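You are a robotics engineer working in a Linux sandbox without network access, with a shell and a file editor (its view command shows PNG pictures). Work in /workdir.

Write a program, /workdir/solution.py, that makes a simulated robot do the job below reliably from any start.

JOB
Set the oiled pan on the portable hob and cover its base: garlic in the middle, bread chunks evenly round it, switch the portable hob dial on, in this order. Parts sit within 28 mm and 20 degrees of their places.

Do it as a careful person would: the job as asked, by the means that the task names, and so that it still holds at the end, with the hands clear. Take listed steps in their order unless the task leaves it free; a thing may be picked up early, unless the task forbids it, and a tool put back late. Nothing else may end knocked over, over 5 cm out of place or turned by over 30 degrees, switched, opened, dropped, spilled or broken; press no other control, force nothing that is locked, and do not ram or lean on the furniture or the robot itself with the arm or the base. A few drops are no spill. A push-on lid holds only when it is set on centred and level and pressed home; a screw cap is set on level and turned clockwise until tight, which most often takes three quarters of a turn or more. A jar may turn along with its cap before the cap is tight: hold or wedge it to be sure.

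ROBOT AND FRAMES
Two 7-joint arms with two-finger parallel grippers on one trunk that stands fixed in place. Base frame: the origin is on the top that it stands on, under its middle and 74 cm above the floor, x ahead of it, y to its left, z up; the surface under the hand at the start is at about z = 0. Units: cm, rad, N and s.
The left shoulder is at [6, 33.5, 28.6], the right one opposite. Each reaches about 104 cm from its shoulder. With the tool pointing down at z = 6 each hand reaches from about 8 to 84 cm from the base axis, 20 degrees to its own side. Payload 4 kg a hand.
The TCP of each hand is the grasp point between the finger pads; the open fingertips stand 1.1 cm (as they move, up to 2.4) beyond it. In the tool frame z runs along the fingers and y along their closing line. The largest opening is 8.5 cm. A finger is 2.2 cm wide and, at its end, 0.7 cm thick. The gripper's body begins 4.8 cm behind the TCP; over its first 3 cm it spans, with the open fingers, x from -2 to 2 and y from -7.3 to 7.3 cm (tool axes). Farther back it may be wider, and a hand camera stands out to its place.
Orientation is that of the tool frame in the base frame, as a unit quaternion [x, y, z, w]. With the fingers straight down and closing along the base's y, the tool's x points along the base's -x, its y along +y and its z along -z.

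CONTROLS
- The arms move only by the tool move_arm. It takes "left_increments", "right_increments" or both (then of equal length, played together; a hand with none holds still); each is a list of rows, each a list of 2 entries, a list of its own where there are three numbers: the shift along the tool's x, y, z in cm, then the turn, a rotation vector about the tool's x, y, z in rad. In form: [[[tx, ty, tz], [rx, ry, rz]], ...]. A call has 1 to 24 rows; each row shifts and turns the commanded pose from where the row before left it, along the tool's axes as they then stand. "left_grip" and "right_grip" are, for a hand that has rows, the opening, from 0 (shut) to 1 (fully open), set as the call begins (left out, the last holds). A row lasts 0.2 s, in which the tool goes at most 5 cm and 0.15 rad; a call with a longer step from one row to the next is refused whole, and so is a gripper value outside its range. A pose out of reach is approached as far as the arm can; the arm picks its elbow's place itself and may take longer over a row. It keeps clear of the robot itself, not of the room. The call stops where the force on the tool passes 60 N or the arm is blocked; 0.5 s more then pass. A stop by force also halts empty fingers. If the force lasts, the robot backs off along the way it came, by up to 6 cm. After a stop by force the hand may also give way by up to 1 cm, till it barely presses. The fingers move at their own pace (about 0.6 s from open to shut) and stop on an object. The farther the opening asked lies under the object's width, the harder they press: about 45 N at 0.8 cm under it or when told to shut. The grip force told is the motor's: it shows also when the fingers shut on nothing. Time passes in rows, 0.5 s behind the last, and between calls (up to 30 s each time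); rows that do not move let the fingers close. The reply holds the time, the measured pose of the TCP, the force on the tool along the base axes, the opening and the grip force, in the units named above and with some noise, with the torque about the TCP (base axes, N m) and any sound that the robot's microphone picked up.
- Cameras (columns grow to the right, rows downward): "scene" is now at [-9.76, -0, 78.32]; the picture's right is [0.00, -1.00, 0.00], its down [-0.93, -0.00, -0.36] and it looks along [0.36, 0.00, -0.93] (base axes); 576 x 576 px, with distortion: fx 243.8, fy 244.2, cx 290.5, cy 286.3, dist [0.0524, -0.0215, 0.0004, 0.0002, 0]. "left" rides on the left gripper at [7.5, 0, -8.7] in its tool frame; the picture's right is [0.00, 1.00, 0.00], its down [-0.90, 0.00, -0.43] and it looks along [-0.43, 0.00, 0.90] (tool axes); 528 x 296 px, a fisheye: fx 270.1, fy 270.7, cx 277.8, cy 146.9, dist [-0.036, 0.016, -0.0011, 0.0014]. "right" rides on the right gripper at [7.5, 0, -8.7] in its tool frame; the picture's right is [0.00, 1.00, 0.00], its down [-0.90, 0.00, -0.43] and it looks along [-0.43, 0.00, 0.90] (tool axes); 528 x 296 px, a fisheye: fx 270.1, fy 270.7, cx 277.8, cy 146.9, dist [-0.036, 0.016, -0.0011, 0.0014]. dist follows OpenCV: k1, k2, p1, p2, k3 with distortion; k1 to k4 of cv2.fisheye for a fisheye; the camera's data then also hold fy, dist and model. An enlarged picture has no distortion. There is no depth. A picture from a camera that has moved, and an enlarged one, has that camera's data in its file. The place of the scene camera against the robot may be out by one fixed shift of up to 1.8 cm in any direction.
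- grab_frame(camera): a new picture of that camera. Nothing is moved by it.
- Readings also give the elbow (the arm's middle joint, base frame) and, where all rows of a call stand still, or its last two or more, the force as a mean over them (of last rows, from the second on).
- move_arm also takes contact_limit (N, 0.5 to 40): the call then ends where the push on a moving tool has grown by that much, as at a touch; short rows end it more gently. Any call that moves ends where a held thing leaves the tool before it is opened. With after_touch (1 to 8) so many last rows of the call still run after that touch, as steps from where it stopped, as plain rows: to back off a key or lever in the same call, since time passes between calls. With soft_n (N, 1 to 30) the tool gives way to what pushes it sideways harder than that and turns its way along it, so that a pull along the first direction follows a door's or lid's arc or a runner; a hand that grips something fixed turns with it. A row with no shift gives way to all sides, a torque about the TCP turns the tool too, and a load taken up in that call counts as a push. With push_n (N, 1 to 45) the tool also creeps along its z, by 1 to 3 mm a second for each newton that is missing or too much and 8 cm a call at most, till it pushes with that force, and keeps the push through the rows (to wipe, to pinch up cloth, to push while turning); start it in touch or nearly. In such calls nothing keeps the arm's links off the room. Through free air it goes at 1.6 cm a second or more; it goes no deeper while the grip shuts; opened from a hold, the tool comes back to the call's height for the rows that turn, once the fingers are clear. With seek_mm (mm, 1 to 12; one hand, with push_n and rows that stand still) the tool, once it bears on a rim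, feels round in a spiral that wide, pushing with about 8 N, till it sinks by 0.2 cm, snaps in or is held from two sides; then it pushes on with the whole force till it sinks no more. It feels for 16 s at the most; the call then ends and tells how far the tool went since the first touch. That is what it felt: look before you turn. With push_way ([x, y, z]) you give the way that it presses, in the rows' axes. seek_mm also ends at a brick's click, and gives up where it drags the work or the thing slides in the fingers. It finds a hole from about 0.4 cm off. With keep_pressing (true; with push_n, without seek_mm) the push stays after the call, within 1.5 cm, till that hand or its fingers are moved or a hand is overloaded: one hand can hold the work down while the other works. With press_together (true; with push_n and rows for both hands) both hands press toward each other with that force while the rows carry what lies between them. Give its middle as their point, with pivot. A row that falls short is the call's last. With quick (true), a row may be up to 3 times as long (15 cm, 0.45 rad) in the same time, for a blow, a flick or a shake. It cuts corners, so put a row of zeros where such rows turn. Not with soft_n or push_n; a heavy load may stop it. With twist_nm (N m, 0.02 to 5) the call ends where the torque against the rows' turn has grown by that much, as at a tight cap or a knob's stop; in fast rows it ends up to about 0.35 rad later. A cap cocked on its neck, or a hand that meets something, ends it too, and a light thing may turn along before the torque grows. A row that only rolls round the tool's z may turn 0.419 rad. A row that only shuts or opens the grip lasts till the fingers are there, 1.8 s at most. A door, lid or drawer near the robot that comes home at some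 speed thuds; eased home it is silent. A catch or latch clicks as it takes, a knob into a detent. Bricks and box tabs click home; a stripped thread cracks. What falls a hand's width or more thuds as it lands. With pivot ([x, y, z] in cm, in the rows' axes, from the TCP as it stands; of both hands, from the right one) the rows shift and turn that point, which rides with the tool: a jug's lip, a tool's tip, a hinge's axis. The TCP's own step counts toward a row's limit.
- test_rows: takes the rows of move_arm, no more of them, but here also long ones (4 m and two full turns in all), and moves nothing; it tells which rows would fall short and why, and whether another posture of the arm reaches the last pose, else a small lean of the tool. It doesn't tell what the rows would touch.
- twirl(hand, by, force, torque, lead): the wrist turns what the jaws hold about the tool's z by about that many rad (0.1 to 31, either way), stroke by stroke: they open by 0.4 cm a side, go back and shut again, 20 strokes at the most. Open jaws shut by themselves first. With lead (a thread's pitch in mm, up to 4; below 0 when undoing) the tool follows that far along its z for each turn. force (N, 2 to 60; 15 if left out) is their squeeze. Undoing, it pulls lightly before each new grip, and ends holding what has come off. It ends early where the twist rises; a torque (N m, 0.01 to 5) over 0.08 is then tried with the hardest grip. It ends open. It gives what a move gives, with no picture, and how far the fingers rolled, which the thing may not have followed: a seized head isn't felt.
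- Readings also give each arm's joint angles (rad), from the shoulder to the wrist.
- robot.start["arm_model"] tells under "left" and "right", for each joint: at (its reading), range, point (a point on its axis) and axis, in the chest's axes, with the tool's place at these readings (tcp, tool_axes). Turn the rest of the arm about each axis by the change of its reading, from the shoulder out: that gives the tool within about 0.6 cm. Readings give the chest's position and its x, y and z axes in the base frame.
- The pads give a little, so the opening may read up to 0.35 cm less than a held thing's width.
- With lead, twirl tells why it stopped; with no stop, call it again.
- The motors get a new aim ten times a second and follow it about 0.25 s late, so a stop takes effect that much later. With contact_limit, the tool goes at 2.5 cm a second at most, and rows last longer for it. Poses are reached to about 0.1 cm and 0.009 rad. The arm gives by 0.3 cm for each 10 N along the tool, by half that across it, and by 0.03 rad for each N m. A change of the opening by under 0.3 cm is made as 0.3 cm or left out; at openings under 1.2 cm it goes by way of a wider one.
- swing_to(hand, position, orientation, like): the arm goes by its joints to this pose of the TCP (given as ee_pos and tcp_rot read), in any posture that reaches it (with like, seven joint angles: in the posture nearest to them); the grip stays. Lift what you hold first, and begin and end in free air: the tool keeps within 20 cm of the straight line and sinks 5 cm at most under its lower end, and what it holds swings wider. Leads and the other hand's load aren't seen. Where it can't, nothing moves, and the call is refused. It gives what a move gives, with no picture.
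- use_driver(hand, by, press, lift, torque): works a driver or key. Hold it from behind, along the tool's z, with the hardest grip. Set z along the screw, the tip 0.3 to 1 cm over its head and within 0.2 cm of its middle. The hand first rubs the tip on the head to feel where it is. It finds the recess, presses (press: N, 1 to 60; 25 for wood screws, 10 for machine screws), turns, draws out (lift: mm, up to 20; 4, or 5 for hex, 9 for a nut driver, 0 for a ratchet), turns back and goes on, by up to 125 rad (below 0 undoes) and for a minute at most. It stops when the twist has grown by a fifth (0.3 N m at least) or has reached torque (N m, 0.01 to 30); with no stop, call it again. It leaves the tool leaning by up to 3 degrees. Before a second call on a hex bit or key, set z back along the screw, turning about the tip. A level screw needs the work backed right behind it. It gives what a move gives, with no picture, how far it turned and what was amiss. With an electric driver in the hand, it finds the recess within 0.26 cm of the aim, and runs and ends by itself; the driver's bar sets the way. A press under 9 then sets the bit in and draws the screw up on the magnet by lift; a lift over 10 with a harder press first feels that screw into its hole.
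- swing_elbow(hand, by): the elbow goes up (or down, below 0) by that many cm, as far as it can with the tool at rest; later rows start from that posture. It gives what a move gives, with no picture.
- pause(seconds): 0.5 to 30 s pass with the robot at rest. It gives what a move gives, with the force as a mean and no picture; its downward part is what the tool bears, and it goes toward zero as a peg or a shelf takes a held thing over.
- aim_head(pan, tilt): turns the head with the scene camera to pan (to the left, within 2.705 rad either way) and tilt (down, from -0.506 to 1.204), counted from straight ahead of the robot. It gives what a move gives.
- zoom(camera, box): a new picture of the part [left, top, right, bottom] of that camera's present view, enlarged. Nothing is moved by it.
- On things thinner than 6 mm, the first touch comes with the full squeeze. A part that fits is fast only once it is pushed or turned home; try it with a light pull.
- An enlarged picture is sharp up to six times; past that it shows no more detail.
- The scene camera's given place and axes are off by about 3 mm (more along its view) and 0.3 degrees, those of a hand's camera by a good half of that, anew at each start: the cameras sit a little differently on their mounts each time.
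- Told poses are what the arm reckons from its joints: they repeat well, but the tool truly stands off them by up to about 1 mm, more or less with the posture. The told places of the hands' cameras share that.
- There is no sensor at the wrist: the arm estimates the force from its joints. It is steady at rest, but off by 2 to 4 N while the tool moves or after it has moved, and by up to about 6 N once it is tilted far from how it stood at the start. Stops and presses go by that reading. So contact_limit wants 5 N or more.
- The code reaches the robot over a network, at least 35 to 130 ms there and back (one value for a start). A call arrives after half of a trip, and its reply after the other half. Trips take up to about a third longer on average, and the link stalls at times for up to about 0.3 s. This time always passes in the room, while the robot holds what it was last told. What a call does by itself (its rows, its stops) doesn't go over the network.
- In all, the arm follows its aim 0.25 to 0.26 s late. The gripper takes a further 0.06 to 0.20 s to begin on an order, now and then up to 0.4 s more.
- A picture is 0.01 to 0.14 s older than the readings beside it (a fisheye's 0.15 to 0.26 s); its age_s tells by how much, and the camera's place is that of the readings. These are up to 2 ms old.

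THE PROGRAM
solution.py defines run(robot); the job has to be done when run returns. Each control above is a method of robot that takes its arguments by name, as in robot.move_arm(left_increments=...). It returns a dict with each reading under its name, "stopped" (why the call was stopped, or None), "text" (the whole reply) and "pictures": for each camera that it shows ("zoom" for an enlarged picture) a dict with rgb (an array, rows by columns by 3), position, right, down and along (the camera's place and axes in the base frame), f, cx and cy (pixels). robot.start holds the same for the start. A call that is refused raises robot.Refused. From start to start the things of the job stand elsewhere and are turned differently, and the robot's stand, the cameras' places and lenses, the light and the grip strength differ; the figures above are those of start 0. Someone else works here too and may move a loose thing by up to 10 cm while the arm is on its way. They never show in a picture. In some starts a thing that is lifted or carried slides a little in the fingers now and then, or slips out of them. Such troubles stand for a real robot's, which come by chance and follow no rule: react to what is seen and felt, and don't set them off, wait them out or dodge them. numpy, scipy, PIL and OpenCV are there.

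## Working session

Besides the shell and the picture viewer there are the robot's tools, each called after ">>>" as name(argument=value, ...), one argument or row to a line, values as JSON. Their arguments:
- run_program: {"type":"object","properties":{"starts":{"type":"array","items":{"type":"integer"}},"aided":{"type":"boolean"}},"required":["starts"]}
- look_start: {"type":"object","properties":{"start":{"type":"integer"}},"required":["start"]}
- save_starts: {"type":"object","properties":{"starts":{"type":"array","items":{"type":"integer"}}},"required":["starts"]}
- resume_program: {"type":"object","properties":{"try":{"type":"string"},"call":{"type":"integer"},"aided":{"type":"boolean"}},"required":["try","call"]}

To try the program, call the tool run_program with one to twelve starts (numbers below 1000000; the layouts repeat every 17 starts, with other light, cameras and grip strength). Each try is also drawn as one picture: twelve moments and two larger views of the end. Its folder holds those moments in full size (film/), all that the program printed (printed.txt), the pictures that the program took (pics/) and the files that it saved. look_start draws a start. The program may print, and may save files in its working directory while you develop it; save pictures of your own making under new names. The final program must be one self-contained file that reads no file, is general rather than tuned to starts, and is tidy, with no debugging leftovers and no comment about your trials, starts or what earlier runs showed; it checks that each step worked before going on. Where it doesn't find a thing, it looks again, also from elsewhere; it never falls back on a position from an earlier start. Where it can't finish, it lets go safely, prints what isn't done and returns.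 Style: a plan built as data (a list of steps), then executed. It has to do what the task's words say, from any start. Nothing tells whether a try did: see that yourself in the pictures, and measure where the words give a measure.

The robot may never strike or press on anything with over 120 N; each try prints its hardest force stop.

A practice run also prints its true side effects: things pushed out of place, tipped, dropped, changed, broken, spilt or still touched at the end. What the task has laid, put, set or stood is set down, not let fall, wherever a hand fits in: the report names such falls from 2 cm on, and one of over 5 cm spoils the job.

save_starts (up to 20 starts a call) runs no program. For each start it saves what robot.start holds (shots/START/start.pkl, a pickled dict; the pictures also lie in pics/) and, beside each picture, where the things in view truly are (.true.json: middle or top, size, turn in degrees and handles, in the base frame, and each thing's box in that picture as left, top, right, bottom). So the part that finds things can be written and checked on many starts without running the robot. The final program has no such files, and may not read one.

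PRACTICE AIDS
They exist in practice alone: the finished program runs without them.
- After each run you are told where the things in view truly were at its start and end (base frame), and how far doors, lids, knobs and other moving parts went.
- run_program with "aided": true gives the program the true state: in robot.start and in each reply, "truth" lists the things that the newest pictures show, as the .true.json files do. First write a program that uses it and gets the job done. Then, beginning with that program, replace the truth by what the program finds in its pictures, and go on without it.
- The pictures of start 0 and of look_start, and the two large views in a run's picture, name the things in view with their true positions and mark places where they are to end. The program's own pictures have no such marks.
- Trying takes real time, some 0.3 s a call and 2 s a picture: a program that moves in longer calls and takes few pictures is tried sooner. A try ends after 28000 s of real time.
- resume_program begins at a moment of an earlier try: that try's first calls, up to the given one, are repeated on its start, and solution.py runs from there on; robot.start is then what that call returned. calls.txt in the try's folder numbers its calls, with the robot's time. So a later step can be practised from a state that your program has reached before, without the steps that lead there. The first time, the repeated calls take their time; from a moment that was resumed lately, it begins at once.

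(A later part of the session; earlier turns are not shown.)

View /workdir/dev/sheet0.png

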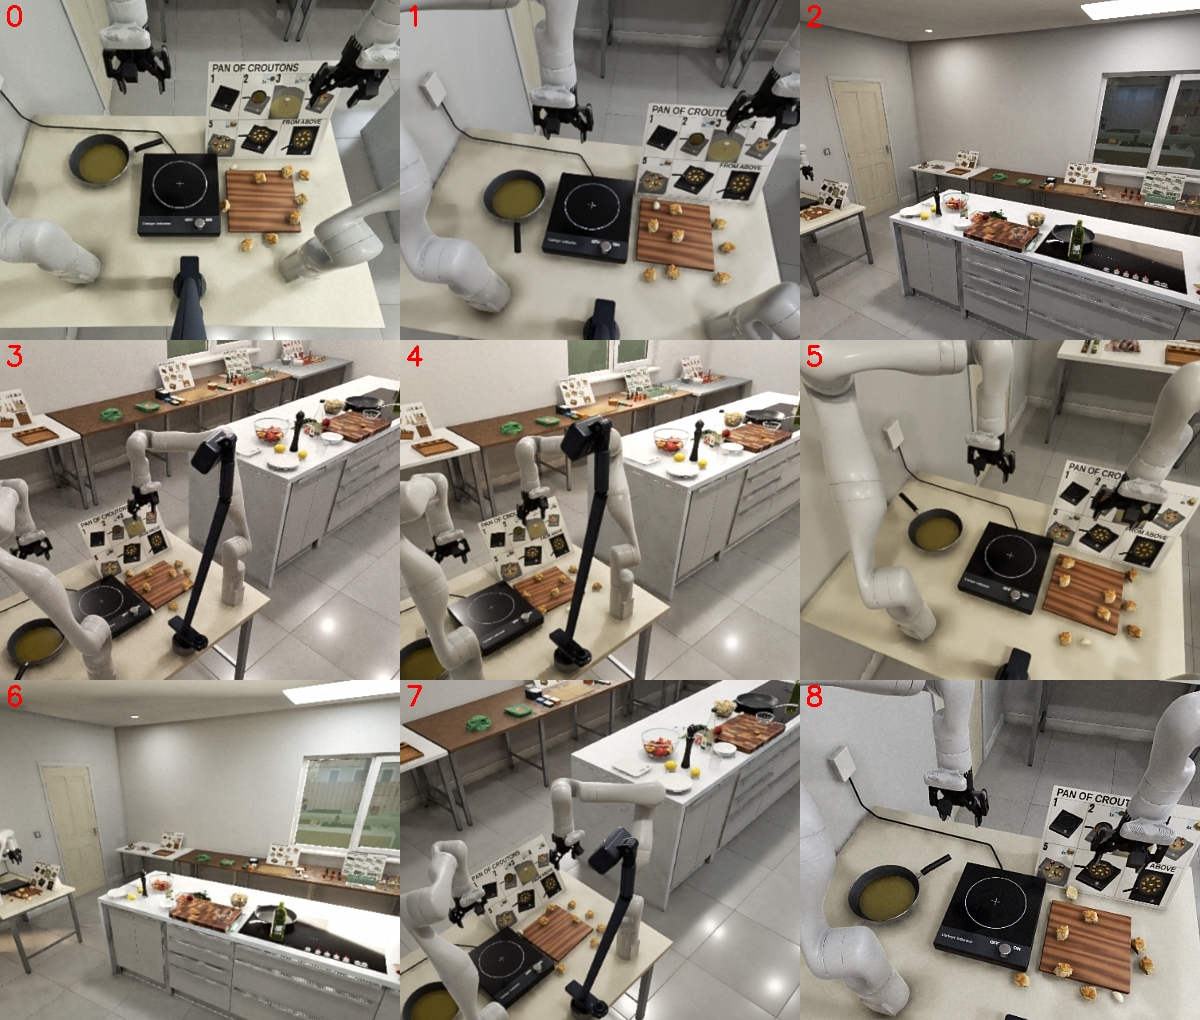

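View /workdir/dev/sheet1.png

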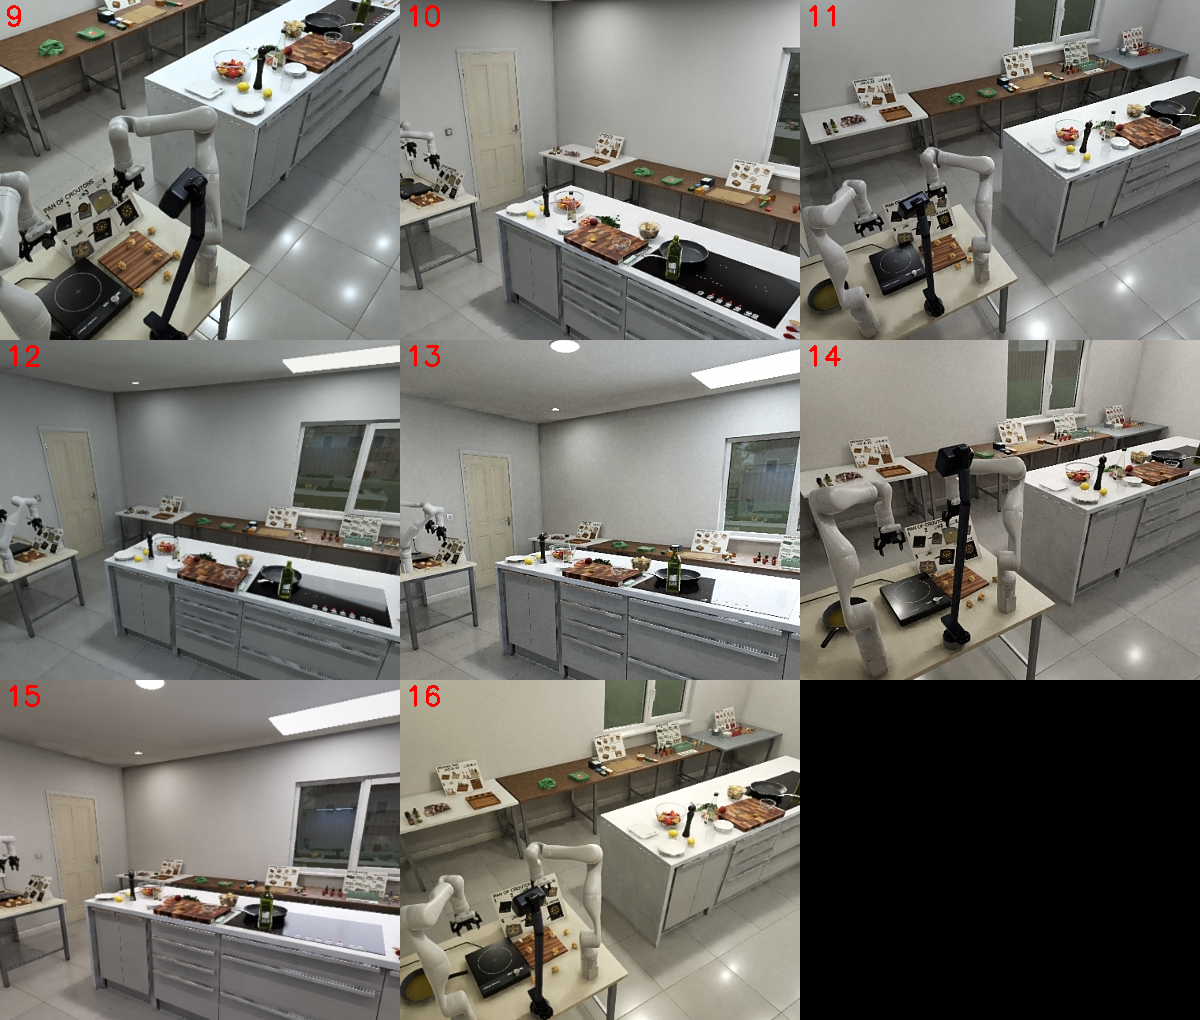

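```bash
cd /workdir; cat > dev/base.py <<'E'
import numpy as np, cv2, pickle, json
from scipy.spatial.transform import Rotation as Rot
def down(yaw=0.0, pitch=0.0):
    return Rot.from_euler('z',yaw)*Rot.from_euler('y',pitch)*Rot.from_quat([0,1,0,0])
class B:
    def __init__(s,robot):
        s.r=robot; s.last=robot.start; s.n=0
    def pose(s,h):
        return np.array(s.last[h+'_ee_pos'],float), Rot.from_quat(s.last[h+'_tcp_rot'])
    def goto(s,h,p,R=None,grip=None,step=4.0,turn=0.14,**kw):
        p0,R0=s.pose(h)
        if R is None: R=R0
        p=np.array(p,float)
        rv=(R0.inv()*R).as_rotvec()
        n=max(1,int(np.ceil(max(np.linalg.norm(p-p0)/step,np.linalg.norm(rv)/turn))))
        rows=[]
        for i in range(n):
            Ri=R0*Rot.from_rotvec(rv*i/n)
            rows.append([Ri.inv().apply((p-p0)/n).tolist(),(rv/n).tolist()])
        for i in range(0,n,24):
            a={h+'_increments':rows[i:i+24]}
            if grip is not None: a[h+'_grip']=grip
            s.last=s.r.move_arm(**a,**kw)
            if s.last['stopped']: print('STOPPED',s.last['stopped']); break
        return s.last
    def snap(s,h,name,box=None):
        o=s.r.grab_frame(camera=h) if box is None else s.r.zoom(camera=h,box=box)
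        p=o['pictures'][h if box is None else 'zoom']
        pickle.dump(o,open(name+'.pkl','wb'))
        cv2.imwrite(name+'.png',p['rgb'][...,::-1])
        return o
E
cat dev/base.py > solution.py; cat >> solution.py <<'E'
def run(robot):
    b=B(robot)
    o=b.goto('right',[35,-50,35],down())
    print(o.keys(), o['text'], o['pictures'].keys())
    o=b.snap('scene','leaf',[295,110,450,225]); print(o['text'],{k:v for k,v in o['pictures']['zoom'].items() if k!='rgb'}, o['pictures']['zoom']['rgb'].shape)
    b.goto('right',[35,-26,30],down(0,-0.4))
    b.snap('right','leafr')
    o=b.snap('right','leafz',[130,0,430,296]); print(o['text'],{k:v for k,v in o['pictures']['zoom'].items() if k!='rgb'}, o['pictures']['zoom']['rgb'].shape)
    b.goto('right',[30,-26,35],down(0,0.45))
    b.snap('right','board')
    b.goto('left',[30,5,35],down(0,0.45))
    b.snap('left','hob')
    b.goto('left',[22,0,18],down(0,0.3))
    o=b.snap('left','dial')
    print(o.get('truth'))
E
```

```text
(no output)
```

>>> run_program(
  starts=[0],
  aided=true,
)

```text
start 0: the program ran to its end; ended at 11 s after 11 calls; force stops 0; side effects: none; picture: runs/003_start0/film.png
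truly, at the start (base frame, cm): oiled pan middle [47.2, 26.5, 3.3], turned 15.0 degrees; garlic clove middle [43.6, -16.4, 0.9], turned -55.0 degrees; bread chunk middle [27.3, -11.7, 2.3], turned -178.0 degrees; bread chunk middle [29.6, -38.6, 2.4], turned -73.0 degrees; bread chunk middle [13.4, -18.8, 1.5], turned -22.0 degrees; bread chunk middle [22.6, -34.9, 3.1], turned -23.0 degrees; bread chunk middle [39.9, -41.7, 1.5], turned 63.0 degrees; bread chunk middle [15.7, -27.1, 1.5], turned 80.0 degrees; bread chunk middle [37.8, -24.9, 3.1], turned 91.0 degrees; bread chunk middle [40.6, -34.9, 3.1], turned -162.0 degrees; portable hob dial middle [18.8, -3.1, 6.3], turned to 0.0 degrees (shut 0.0, open 90.0); leaflet middle [57.4, -26.6, 13.3], turned -90.0 degrees; bread board middle [30.0, -25.1, 0.8], turned -90.0 degrees
truly, at the end (base frame, cm): oiled pan middle [47.2, 26.5, 3.3], turned 15.0 degrees; garlic clove middle [43.6, -16.4, 0.9], turned -55.0 degrees; bread chunk middle [27.3, -11.7, 2.3], turned -178.0 degrees; bread chunk middle [29.6, -38.6, 2.4], turned -73.0 degrees; bread chunk middle [13.4, -18.8, 1.5], turned -22.0 degrees; bread chunk middle [22.6, -34.9, 3.1], turned -23.0 degrees; bread chunk middle [39.9, -41.7, 1.5], turned 63.0 degrees; bread chunk middle [15.7, -27.1, 1.5], turned 80.0 degrees; bread chunk middle [37.8, -24.9, 3.1], turned 91.0 degrees; bread chunk middle [40.6, -34.9, 3.1], turned -162.0 degrees; portable hob dial middle [18.8, -3.1, 6.3], turned to 0.0 degrees (shut 0.0, open 90.0); bread board middle [30.0, -25.1, 0.8], turned -90.0 degrees; leaflet middle [57.4, -26.6, 13.3], turned -90.0 degrees
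truly, parts that move: portable hob dial turns from 0 (shut) to 90 (open) degrees: 0 at the start, 0 to 0 on the way, 0 at the end
0, 28.59]
chest axes: [[1.0, 0.0, 0.0], [0.0, 1.0, 0.0], [0.0, 0.0, 1.0]]
head pan, tilt: [0.0, 1.201] dict_keys([])
3.79 times; it has an f, cx and cy of its own {'position': array([-9.76, -0.  , 78.32]), 'right': array([ 2.e-04, -1.e+00,  0.e+00]), 'down': array([-9.320e-01, -2.000e-04, -3.624e-01]), 'along': array([ 3.624e-01,  1.000e-04, -9.320e-01]), 'f': 924.2, 'cx': -16.7, 'cy': 728.8, 'age_s': 0.075} (576, 576, 3)
1.35 times; it has an f, cx and cy of its own {'position': array([ 24.72, -26.11,  35.12]), 'right': array([ 1.0e-04,  1.0e+00, -1.7e-03]), 'down': array([0.6659, 0.0012, 0.746 ]), 'along': array([ 0.746 , -0.0012, -0.6659]), 'f': 364.5, 'cx': 258.7, 'cy': 261.3, 'age_s': 0.202} (528, 528, 3)
[{'name': 'oiled pan', 'centre': [47.2, 26.5, 3.3], 'size': [21.6, 34.4, 6.6], 'yaw': 15.0, 'tilt': 0, 'foot_top_z': [0.0, 6.6]}, {'name': 'garlic clove', 'centre': [43.6, -16.4, 0.9], 'size': [3.5, 2.2, 1.7], 'yaw': -55.0, 'tilt': 0, 'foot_top_z': [0.0, 1.8]}, {'name': 'bread chunk', 'centre': [27.3, -11.7, 2.3], 'size': [4.7, 3.8, 3.0], 'yaw': -178.0, 'tilt': 43, 'foot_top_z': [-0.1, 4.8]}, {'name': 'bread chunk', 'centre': [29.6, -38.6, 2.4], 'size': [4.7, 3.8, 3.0], 'yaw': -73.0, 'tilt': 32, 'foot_top_z': [-0.3, 5.1]}, {'name': 'bread chunk', 'centre': [13.4, -18.8, 1.5], 'size': [4.7, 3.8, 3.0], 'yaw': -22.0, 'tilt': 0, 'foot_top_z': [0.0, 3.0]}, {'name': 'bread chunk', 'centre': [22.6, -34.9, 3.1], 'size': [4.7, 3.8, 3.0], 'yaw': -23.0, 'tilt': 0, 'foot_top_z': [1.6, 4.6]}, {'name': 'bread chunk', 'centre': [39.9, -41.7, 1.5], 'size': [4.7, 3.8, 3.0], 'yaw': 63.0, 'tilt': 0, 'foot_top_z': [0.0, 3.0]}, {'name': 'bread chunk', 'centre':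 [15.7, -27.1, 1.5], 'size': [4.7, 3.8, 3.0], 'yaw': 80.0, 'tilt': 0, 'foot_top_z': [0.0, 3.0]}, {'name': 'bread chunk', 'centre': [37.8, -24.9, 3.1], 'size': [4.7, 3.8, 3.0], 'yaw': 91.0, 'tilt': 0, 'foot_top_z': [1.6, 4.6]}, {'name': 'bread chunk', 'centre': [40.6, -34.9, 3.1], 'size': [4.7, 3.8, 3.0], 'yaw': -162.0, 'tilt': 0, 'foot_top_z': [1.6, 4.6]}, {'name': 'portable hob dial', 'centre': [18.8, -3.1, 6.3], 'handles': [[18.8, -3.1, 6.4]], 'moves': 'turns', 'axis': [0.0, 0.0, -1.0], 'pivot': [18.8, -3.1, 5.3], 'now': 0.0, 'shut_open': [0.0, 90.0]}, {'name': 'bread board', 'centre': [30.0, -25.1, 0.8], 'size': [24.0, 24.0, 1.6], 'yaw': -90.0, 'tilt': 0, 'foot_top_z': [0.0, 1.6]}, {'name': 'leaflet', 'centre': [57.4, -26.6, 13.3], 'size': [42.0, 19.3, 26.5], 'yaw': -90.0, 'tilt': 0, 'foot_top_z': [0.0, 26.5]}]
```

```bash
cd /workdir; ls -R runs/003_start0; cat runs/003_start0/calls.txt; head -c 2500 runs/003_start0/printed.txt
```

```text
runs/003_start0:
board.pkl
board.png
calls.txt
dial.pkl
dial.png
film
film.png
hob.pkl
hob.png
leaf.pkl
leaf.png
leafr.pkl
leafr.png
leafz.pkl
leafz.png
pics
printed.txt
solution.py

runs/003_start0/film:
00_0s.png
01_0s.png
02_5s.png
03_5s.png
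04_5s.png
05_5s.png
06_11s.png
07_11s.png
08_11s.png
09_11s.png
10_11s.png
11_11s.png

runs/003_start0/pics:
000_left.json
000_left.png
000_right.json
000_right.png
000_scene.json
000_scene.png
002_zoom.json
002_zoom.png
005_right.json
005_right.png
006_zoom.json
006_zoom.png
008_right.json
008_right.png
010_left.json
010_left.png
013_left.json
013_left.png
1 2.3 s move_arm
2 2.4 s zoom
3 5.1 s move_arm
4 5.1 s grab_frame
5 5.2 s zoom
6 7.9 s move_arm
7 8.1 s grab_frame
8 9.7 s move_arm
9 9.7 s grab_frame
10 11.3 s move_arm
11 11.3 s grab_frame
dict_keys(['stopped', 'text', 'time', 'left_ee_pos', 'left_tcp_rot', 'left_ft_force', 'left_moment', 'left_width', 'left_grasp_force', 'left_joint angles', 'left_elbow', 'right_ee_pos', 'right_tcp_rot', 'right_ft_force', 'right_moment', 'right_width', 'right_grasp_force', 'right_joint angles', 'right_elbow', "right joints allow a turn about the tool's z of", 'chest position', 'chest axes', 'head pan, tilt', 'truth', 'pictures']) time: 2.3
left_ee_pos: [44.47, 11.72, 32.86]
left_tcp_rot: [0.0, 1.0, -0.001, 0.0]
left_ft_force: [0.0, -0.3, -0.2]
left_moment: [0.02, 0.02, -0.02]
left_width: 8.53
left_grasp_force: 0.2
left_joint angles: [0.017, 0.398, -0.733, 1.396, 0.264, 1.445, 2.398]
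left_elbow: [21.91, 33.39, 67.5]
right_ee_pos: [35.06, -49.96, 35.03]
right_tcp_rot: [0.0, 1.0, 0.001, 0.0]
right_ft_force: [-1.1, 1.6, -1.8]
right_moment: [-0.2, -0.16, 0.03]
right_width: 8.53
right_grasp_force: 0.0
right_joint angles: [1.604, -0.826, 1.101, 1.682, 0.744, 1.827, 2.697]
right_elbow: [7.89, -63.49, 57.49]
right joints allow a turn about the tool's z of: [6.283, -0.524]
chest position: [0.0, -0.0, 28.59]
chest axes: [[1.0, 0.0, 0.0], [0.0, 1.0, 0.0], [0.0, 0.0, 1.0]]
head pan, tilt: [0.0, 1.201] dict_keys([])
3.79 times; it has an f, cx and cy of its own {'position': array([-9.76, -0.  , 78.32]), 'right': array([ 2.e-04, -1.e+00,  0.e+00]), 'down': array([-9.320e-01, -2.000e-04, -3.624e-01]), 'along': array([ 3.624e-01,  1.000e-04, -9.320e-01]), 'f': 924.2, 'cx': -16.7, 'cy': 728.8, 'age_s': 0.075} (576, 576, 3)
1.35 times; it has an f, cx and cy of its own {'position': array([ 24.72, -26.11,  35.12]), 'right': array([ 1.0e-04,  1.0e+00, -1.7e-03]), 'down': array([0.6659, 0.0012, 0.746 ]), 'along': array([ 0.746 , -0.0012, -0.6659]), 'f': 364.5, 'cx': 258.7, 'cy': 261.3, 'age_s': 0.202} (528, 528, 3)
[{'name': 'oiled pan', 'centre': [47.2, 26.5, 3.3], 'size': [21.6, 34.4, 6.6], 'yaw': 15.0, 'tilt': 0, 'foot_top_z': [0.0, 6.6]}, {'name': 'garlic clove', 'centre': [43.6, -16.4, 0.9], 'size': [3.5, 2.2, 1.7], 'yaw': -55.0, 'tilt': 0, 'foot_top_z': [0.0, 1.8]}, {'name': 'bread chunk', 'centre': [27.3, -11.7, 2.3], 'size': [4.7, 3.8, 3.0], 'yaw': -178.0, 'tilt': 43, 'foot_top_z': [-0.1, 4.8]}, {'name': 'bread chunk', 'centre': [29.6, -38.6, 2.4], 'size': [4.7, 3.8, 3.0], 'yaw': -73.0, 'tilt': 32, 'foot_top_z': [-0.3, 5.1]}, {'name': 'bread chunk', 'centre': [13.4, -18.8, 1.5], 'size': [4.7, 3.8, 3.0], 'yaw': -22.0, 'tilt': 0, 'foot_top_z': [0.0, 3.0]}, {'name':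 'bread 
```

View /workdir/runs/003_start0/film.png

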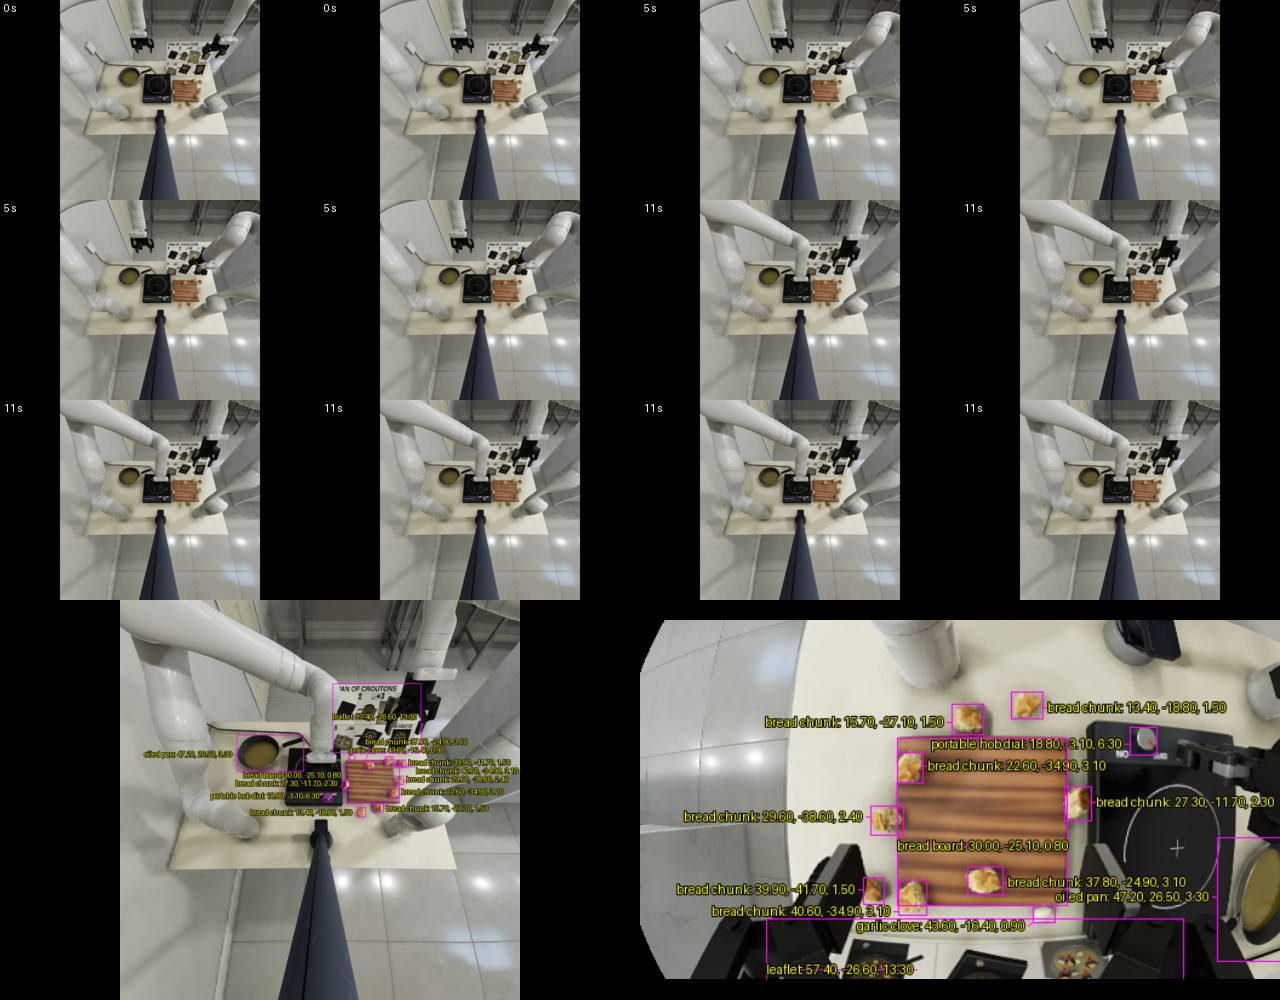

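```bash
cd /workdir/runs/003_start0; python -c "
import cv2,numpy as np
a=cv2.resize(cv2.imread('leaf.png'),None,fx=2,fy=2,interpolation=cv2.INTER_CUBIC)
cv2.imwrite('../../dev/v.png',a[150:1000])
b=cv2.resize(cv2.imread('leafz.png')[::-1,::-1],None,fx=2,fy=2,interpolation=cv2.INTER_CUBIC)
cv2.imwrite('../../dev/v2.png',b)
c=np.vstack([np.hstack([cv2.imread('leafr.png'),cv2.imread('board.png')]),np.hstack([cv2.imread('hob.png'),cv2.imread('dial.png')])])
cv2.imwrite('../../dev/v3.png',c)
"
```

```text
(no output)
```

View /workdir/dev/v.png

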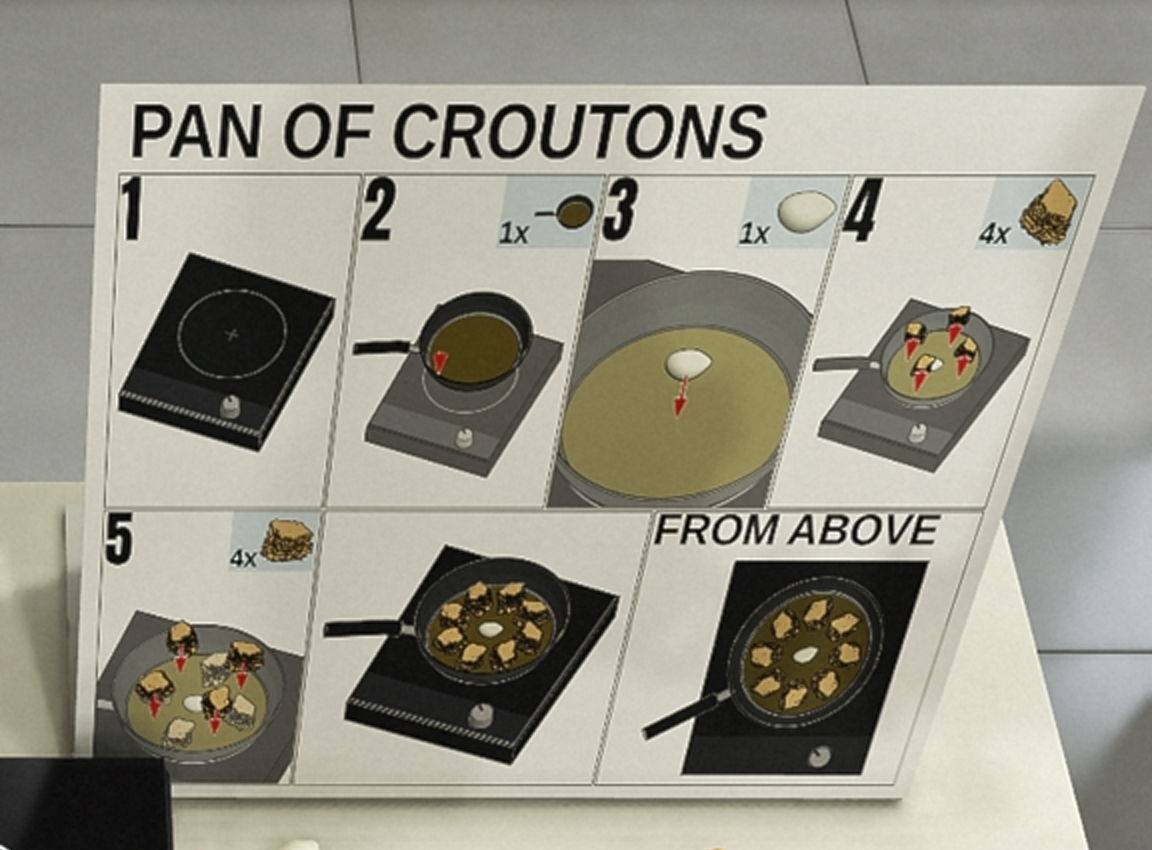

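View /workdir/dev/v2.png

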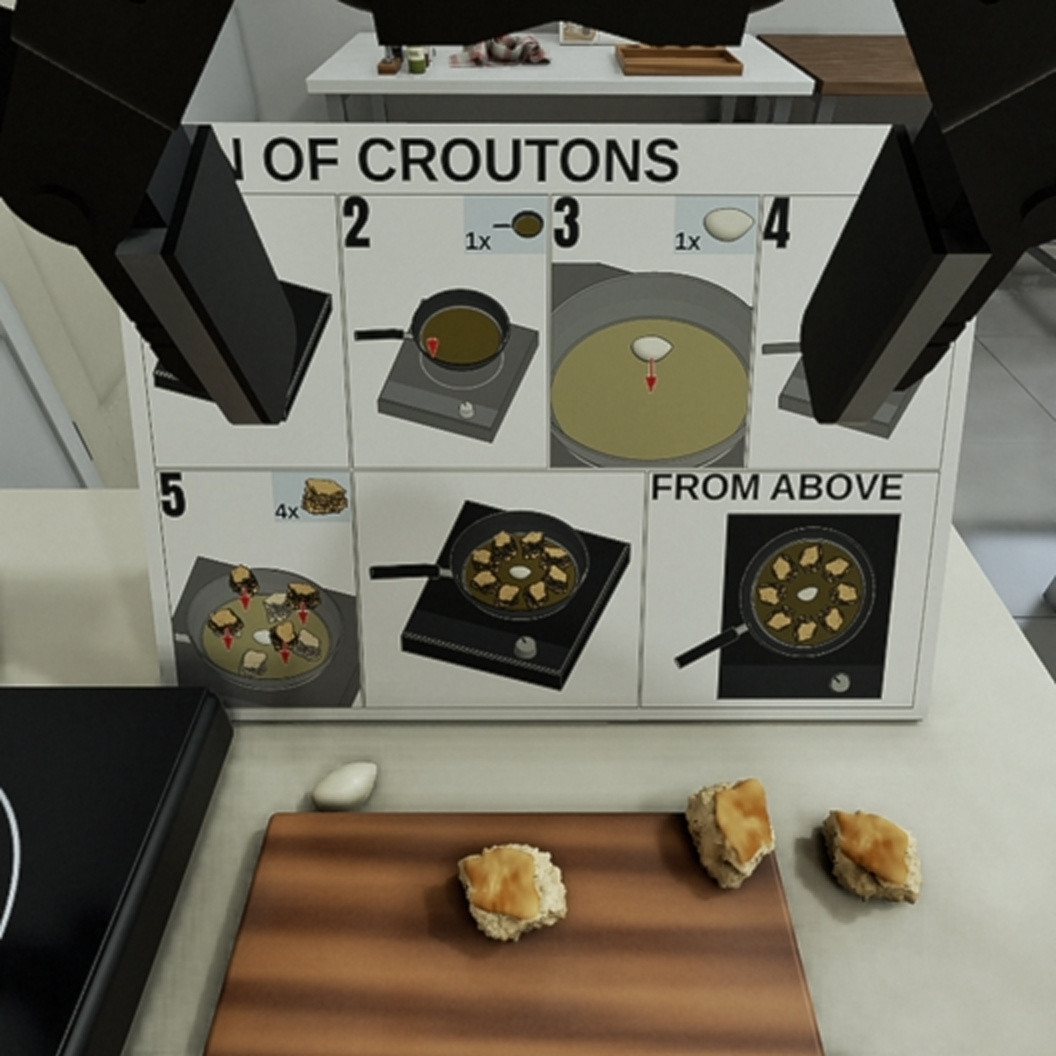

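View /workdir/dev/v3.png

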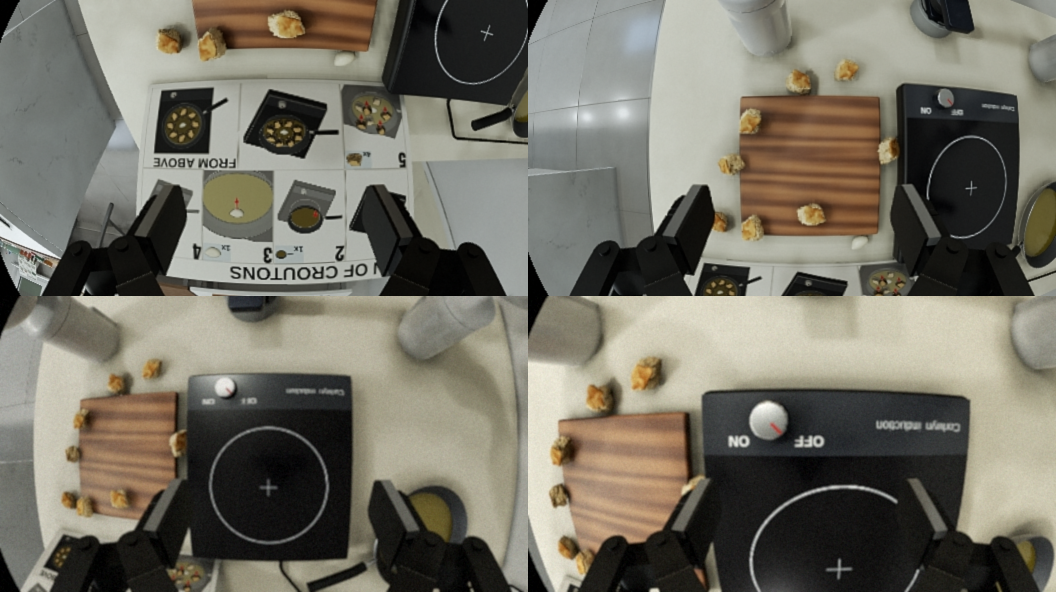

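```bash
cd /workdir; cat >> dev/base.py <<'E'
def project(p,P):
    P=np.atleast_2d(P)-p['position']
    x,y,z=P@p['right'],P@p['down'],P@p['along']
    if p.get('model')=='fisheye':
        r=np.hypot(x,y)+1e-9; t=np.arctan2(r,z); k=p['dist']
        td=t*(1+k[0]*t**2+k[1]*t**4+k[2]*t**6+k[3]*t**8)
        return np.c_[p['cx']+p['f']*td*x/r,p['cy']+p['fy']*td*y/r]
    return np.c_[p['cx']+p['f']*x/z,p['cy']+p['f']*y/z]
CAM=np.array([7.5,0,-8.7]); ALONG=np.array([-0.4305,0,0.9026])
def view_pose(target,dist,yaw,pitch,off=0.25):
    R=down(yaw,pitch)
    a=Rot.from_rotvec([0,off,0]).apply(ALONG)
    return np.array(target)-R.apply(a)*dist-R.apply(CAM),R
def zoom_at(b,h,name,P,half):
    o=b.snap(h,name+'_w'); p=o['pictures'][h]
    u,v=project(p,P)[0]; r=half/np.linalg.norm(P-p['position'])*p['f']
    return b.snap(h,name,[int(max(0,u-r)),int(max(0,v-r)),int(min(528,u+r)),int(min(296,v+r))])
def thing(b,name):
    return [t for t in b.r.start['truth'] if t['name']==name]
E
cat dev/base.py > solution.py; cat >> solution.py <<'E'
def run(robot):
    b=B(robot)
    L=np.array(thing(b,'leaflet')[0]['centre'])
    P=L+[-5.5,-13,-7]
    p,R=view_pose(P,28,0,-0.5,0.1)
    b.goto('right',p,R)
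    zoom_at(b,'right','above',P,6.5)
    zoom_at(b,'right','above2',P+[0.5,-0.3,0.5],3.3)
    P=L+[-5.5,0,-7]
    p,R=view_pose(P,28,0,-0.5,0.1)
    b.goto('right',p,R)
    zoom_at(b,'right','persp',P,6.5)
    zoom_at(b,'right','s5',P+[0,14,0],6.5)
    P=L+[1.5,-14,3]
    p,R=view_pose(P,30,0,-0.5,0.1)
    b.goto('right',p,R)
    zoom_at(b,'right','s4',P,6.5)
E
```

```text
(no output)
```

>>> run_program(
  starts=[0,3,6],
  aided=true,
)

```text
start 0: the program ran to its end; ended at 5 s after 13 calls; force stops 0; side effects: none; picture: runs/004_start0/film.png
truly, at the start (base frame, cm): oiled pan middle [47.2, 26.5, 3.3], turned 15.0 degrees; garlic clove middle [43.6, -16.4, 0.9], turned -55.0 degrees; bread chunk middle [27.3, -11.7, 2.3], turned -178.0 degrees; bread chunk middle [29.6, -38.6, 2.4], turned -73.0 degrees; bread chunk middle [13.4, -18.8, 1.5], turned -22.0 degrees; bread chunk middle [22.6, -34.9, 3.1], turned -23.0 degrees; bread chunk middle [39.9, -41.7, 1.5], turned 63.0 degrees; bread chunk middle [15.7, -27.1, 1.5], turned 80.0 degrees; bread chunk middle [37.8, -24.9, 3.1], turned 91.0 degrees; bread chunk middle [40.6, -34.9, 3.1], turned -162.0 degrees; portable hob dial middle [18.8, -3.1, 6.3], turned to 0.0 degrees (shut 0.0, open 90.0); leaflet middle [57.4, -26.6, 13.3], turned -90.0 degrees; bread board middle [30.0, -25.1, 0.8], turned -90.0 degrees
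truly, at the end (base frame, cm): oiled pan middle [47.2, 26.5, 3.3], turned 15.0 degrees; garlic clove middle [43.6, -16.4, 0.9], turned -55.0 degrees; bread chunk middle [27.3, -11.7, 2.3], turned -178.0 degrees; bread chunk middle [29.6, -38.6, 2.4], turned -73.0 degrees; bread chunk middle [13.4, -18.8, 1.5], turned -22.0 degrees; bread chunk middle [22.6, -34.9, 3.1], turned -23.0 degrees; bread chunk middle [39.9, -41.7, 1.5], turned 63.0 degrees; bread chunk middle [15.7, -27.1, 1.5], turned 80.0 degrees; bread chunk middle [37.8, -24.9, 3.1], turned 91.0 degrees; bread chunk middle [40.6, -34.9, 3.1], turned -162.0 degrees; portable hob dial middle [18.8, -3.1, 6.3], turned to 0.0 degrees (shut 0.0, open 90.0); leaflet middle [57.4, -26.6, 13.3], turned -90.0 degrees; bread board middle [30.0, -25.1, 0.8], turned -90.0 degrees
truly, parts that move: portable hob dial turns from 0 (shut) to 90 (open) degrees: 0 at the start, 0 to 0 on the way, 0 at the end

start 3: the program ran to its end; ended at 6 s after 13 calls; force stops 0; side effects: none; picture: runs/004_start3/film.png
truly, at the start (base frame, cm): oiled pan middle [34.5, 46.7, 3.3], turned -133.0 degrees; garlic clove middle [23.1, -1.2, 0.8], turned 176.0 degrees; bread chunk middle [39.8, -30.7, 1.5], turned -115.0 degrees; bread chunk middle [24.1, -22.1, 3.1], turned 164.0 degrees; bread chunk middle [35.3, -7.5, 3.1], turned -6.0 degrees; bread chunk middle [49.6, -8.0, 2.0], turned 6.0 degrees; bread chunk middle [34.9, -22.8, 3.1], turned -4.0 degrees; bread chunk middle [19.1, -9.7, 1.5], turned -107.0 degrees; bread chunk middle [42.8, -14.9, 3.1], turned 91.0 degrees; bread chunk middle [32.1, -29.5, 1.5], turned -66.0 degrees; portable hob dial middle [23.8, 6.9, 6.3], turned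 to 0.0 degrees (shut 0.0, open 90.0); leaflet middle [62.4, -16.6, 13.3], turned -90.0 degrees; bread board middle [35.0, -15.1, 0.8], turned -90.0 degrees
truly, at the end (base frame, cm): oiled pan middle [34.5, 46.7, 3.3], turned -133.0 degrees; bread chunk middle [39.8, -30.7, 1.5], turned -115.0 degrees; bread chunk middle [24.1, -22.1, 3.1], turned 164.0 degrees; bread chunk middle [35.3, -7.5, 3.1], turned -6.0 degrees; bread chunk middle [49.6, -8.0, 2.0], turned 6.0 degrees; bread chunk middle [34.9, -22.8, 3.1], turned -4.0 degrees; bread chunk middle [19.1, -9.7, 1.5], turned -107.0 degrees; bread chunk middle [42.8, -14.9, 3.1], turned 91.0 degrees; bread chunk middle [32.1, -29.5, 1.5], turned -66.0 degrees; portable hob dial middle [23.8, 6.9, 6.3], turned to 0.0 degrees (shut 0.0, open 90.0); leaflet middle [62.4, -16.6, 13.3], turned -90.0 degrees; bread board middle [35.0, -15.1, 0.8], turned -90.0 degrees
truly, parts that move: portable hob dial turns from 0 (shut) to 90 (open) degrees: 0 at the start, 0 to 0 on the way, 0 at the end

start 6: the program ran to its end; ended at 5 s after 13 calls; force stops 0; side effects: none; picture: runs/004_start6/film.png
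truly, at the start (base frame, cm): oiled pan middle [41.7, 39.6, 3.3], turned 94.0 degrees; garlic clove middle [30.0, -24.4, 2.5], turned 152.0 degrees; bread chunk middle [47.5, -24.0, 3.1], turned -44.0 degrees; bread chunk middle [30.3, -39.9, 3.1], turned -164.0 degrees; bread chunk middle [37.1, -21.7, 3.1], turned -5.0 degrees; bread chunk middle [28.1, -31.2, 3.1], turned -69.0 degrees; bread chunk middle [28.8, -46.7, 1.5], turned 16.0 degrees; bread chunk middle [42.0, -45.5, 1.5], turned 101.0 degrees; bread chunk middle [17.8, -37.1, 1.5], turned 135.0 degrees; bread chunk middle [19.2, -28.0, 1.5], turned -48.0 degrees; portable hob dial middle [23.8, -8.1, 6.3], turned to 0.0 degrees (shut 0.0, open 90.0); bread board middle [37.0, -29.3, 0.8], turned -89.0 degrees; leaflet middle [62.4, -31.6, 13.3], turned -90.0 degrees
truly, at the end (base frame, cm): oiled pan middle [41.7, 39.6, 3.3], turned 94.0 degrees; garlic clove middle [30.0, -24.4, 2.5], turned 152.0 degrees; bread chunk middle [47.5, -24.0, 3.1], turned -44.0 degrees; bread chunk middle [30.3, -39.9, 3.1], turned -164.0 degrees; bread chunk middle [37.1, -21.7, 3.1], turned -5.0 degrees; bread chunk middle [28.1, -31.2, 3.1], turned -69.0 degrees; bread chunk middle [28.8, -46.7, 1.5], turned 16.0 degrees; bread chunk middle [42.0, -45.5, 1.5], turned 101.0 degrees; bread chunk middle [17.8, -37.1, 1.5], turned 135.0 degrees; bread chunk middle [19.2, -28.0, 1.5], turned -48.0 degrees; portable hob dial middle [23.8, -8.1, 6.3], turned to 0.0 degrees (shut 0.0, open 90.0); leaflet middle [62.4, -31.6, 13.3], turned -90.0 degrees; bread board middle [37.0, -29.3, 0.8], turned -89.0 degrees
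truly, parts that move: portable hob dial turns from 0 (shut) to 90 (open) degrees: 0 at the start, 0 to 0 on the way, 0 at the end
```

```bash
cd /workdir; ls runs; python -c "
import cv2,numpy as np
r=lambda s,n:cv2.imread(f'runs/004_start{s}/{n}.png')[::-1,::-1]
cv2.imwrite('dev/v.png',np.vstack([np.hstack([r(s,'above') for s in (0,3,6)]),np.hstack([r(0,'persp'),r(0,'s4'),r(0,'s5')])]))
cv2.imwrite('dev/v2.png',cv2.resize(r(0,'above2'),None,fx=2,fy=2,interpolation=cv2.INTER_CUBIC))
"
```

```text
002_start1
003_start0
004_start0
004_start3
004_start6
```

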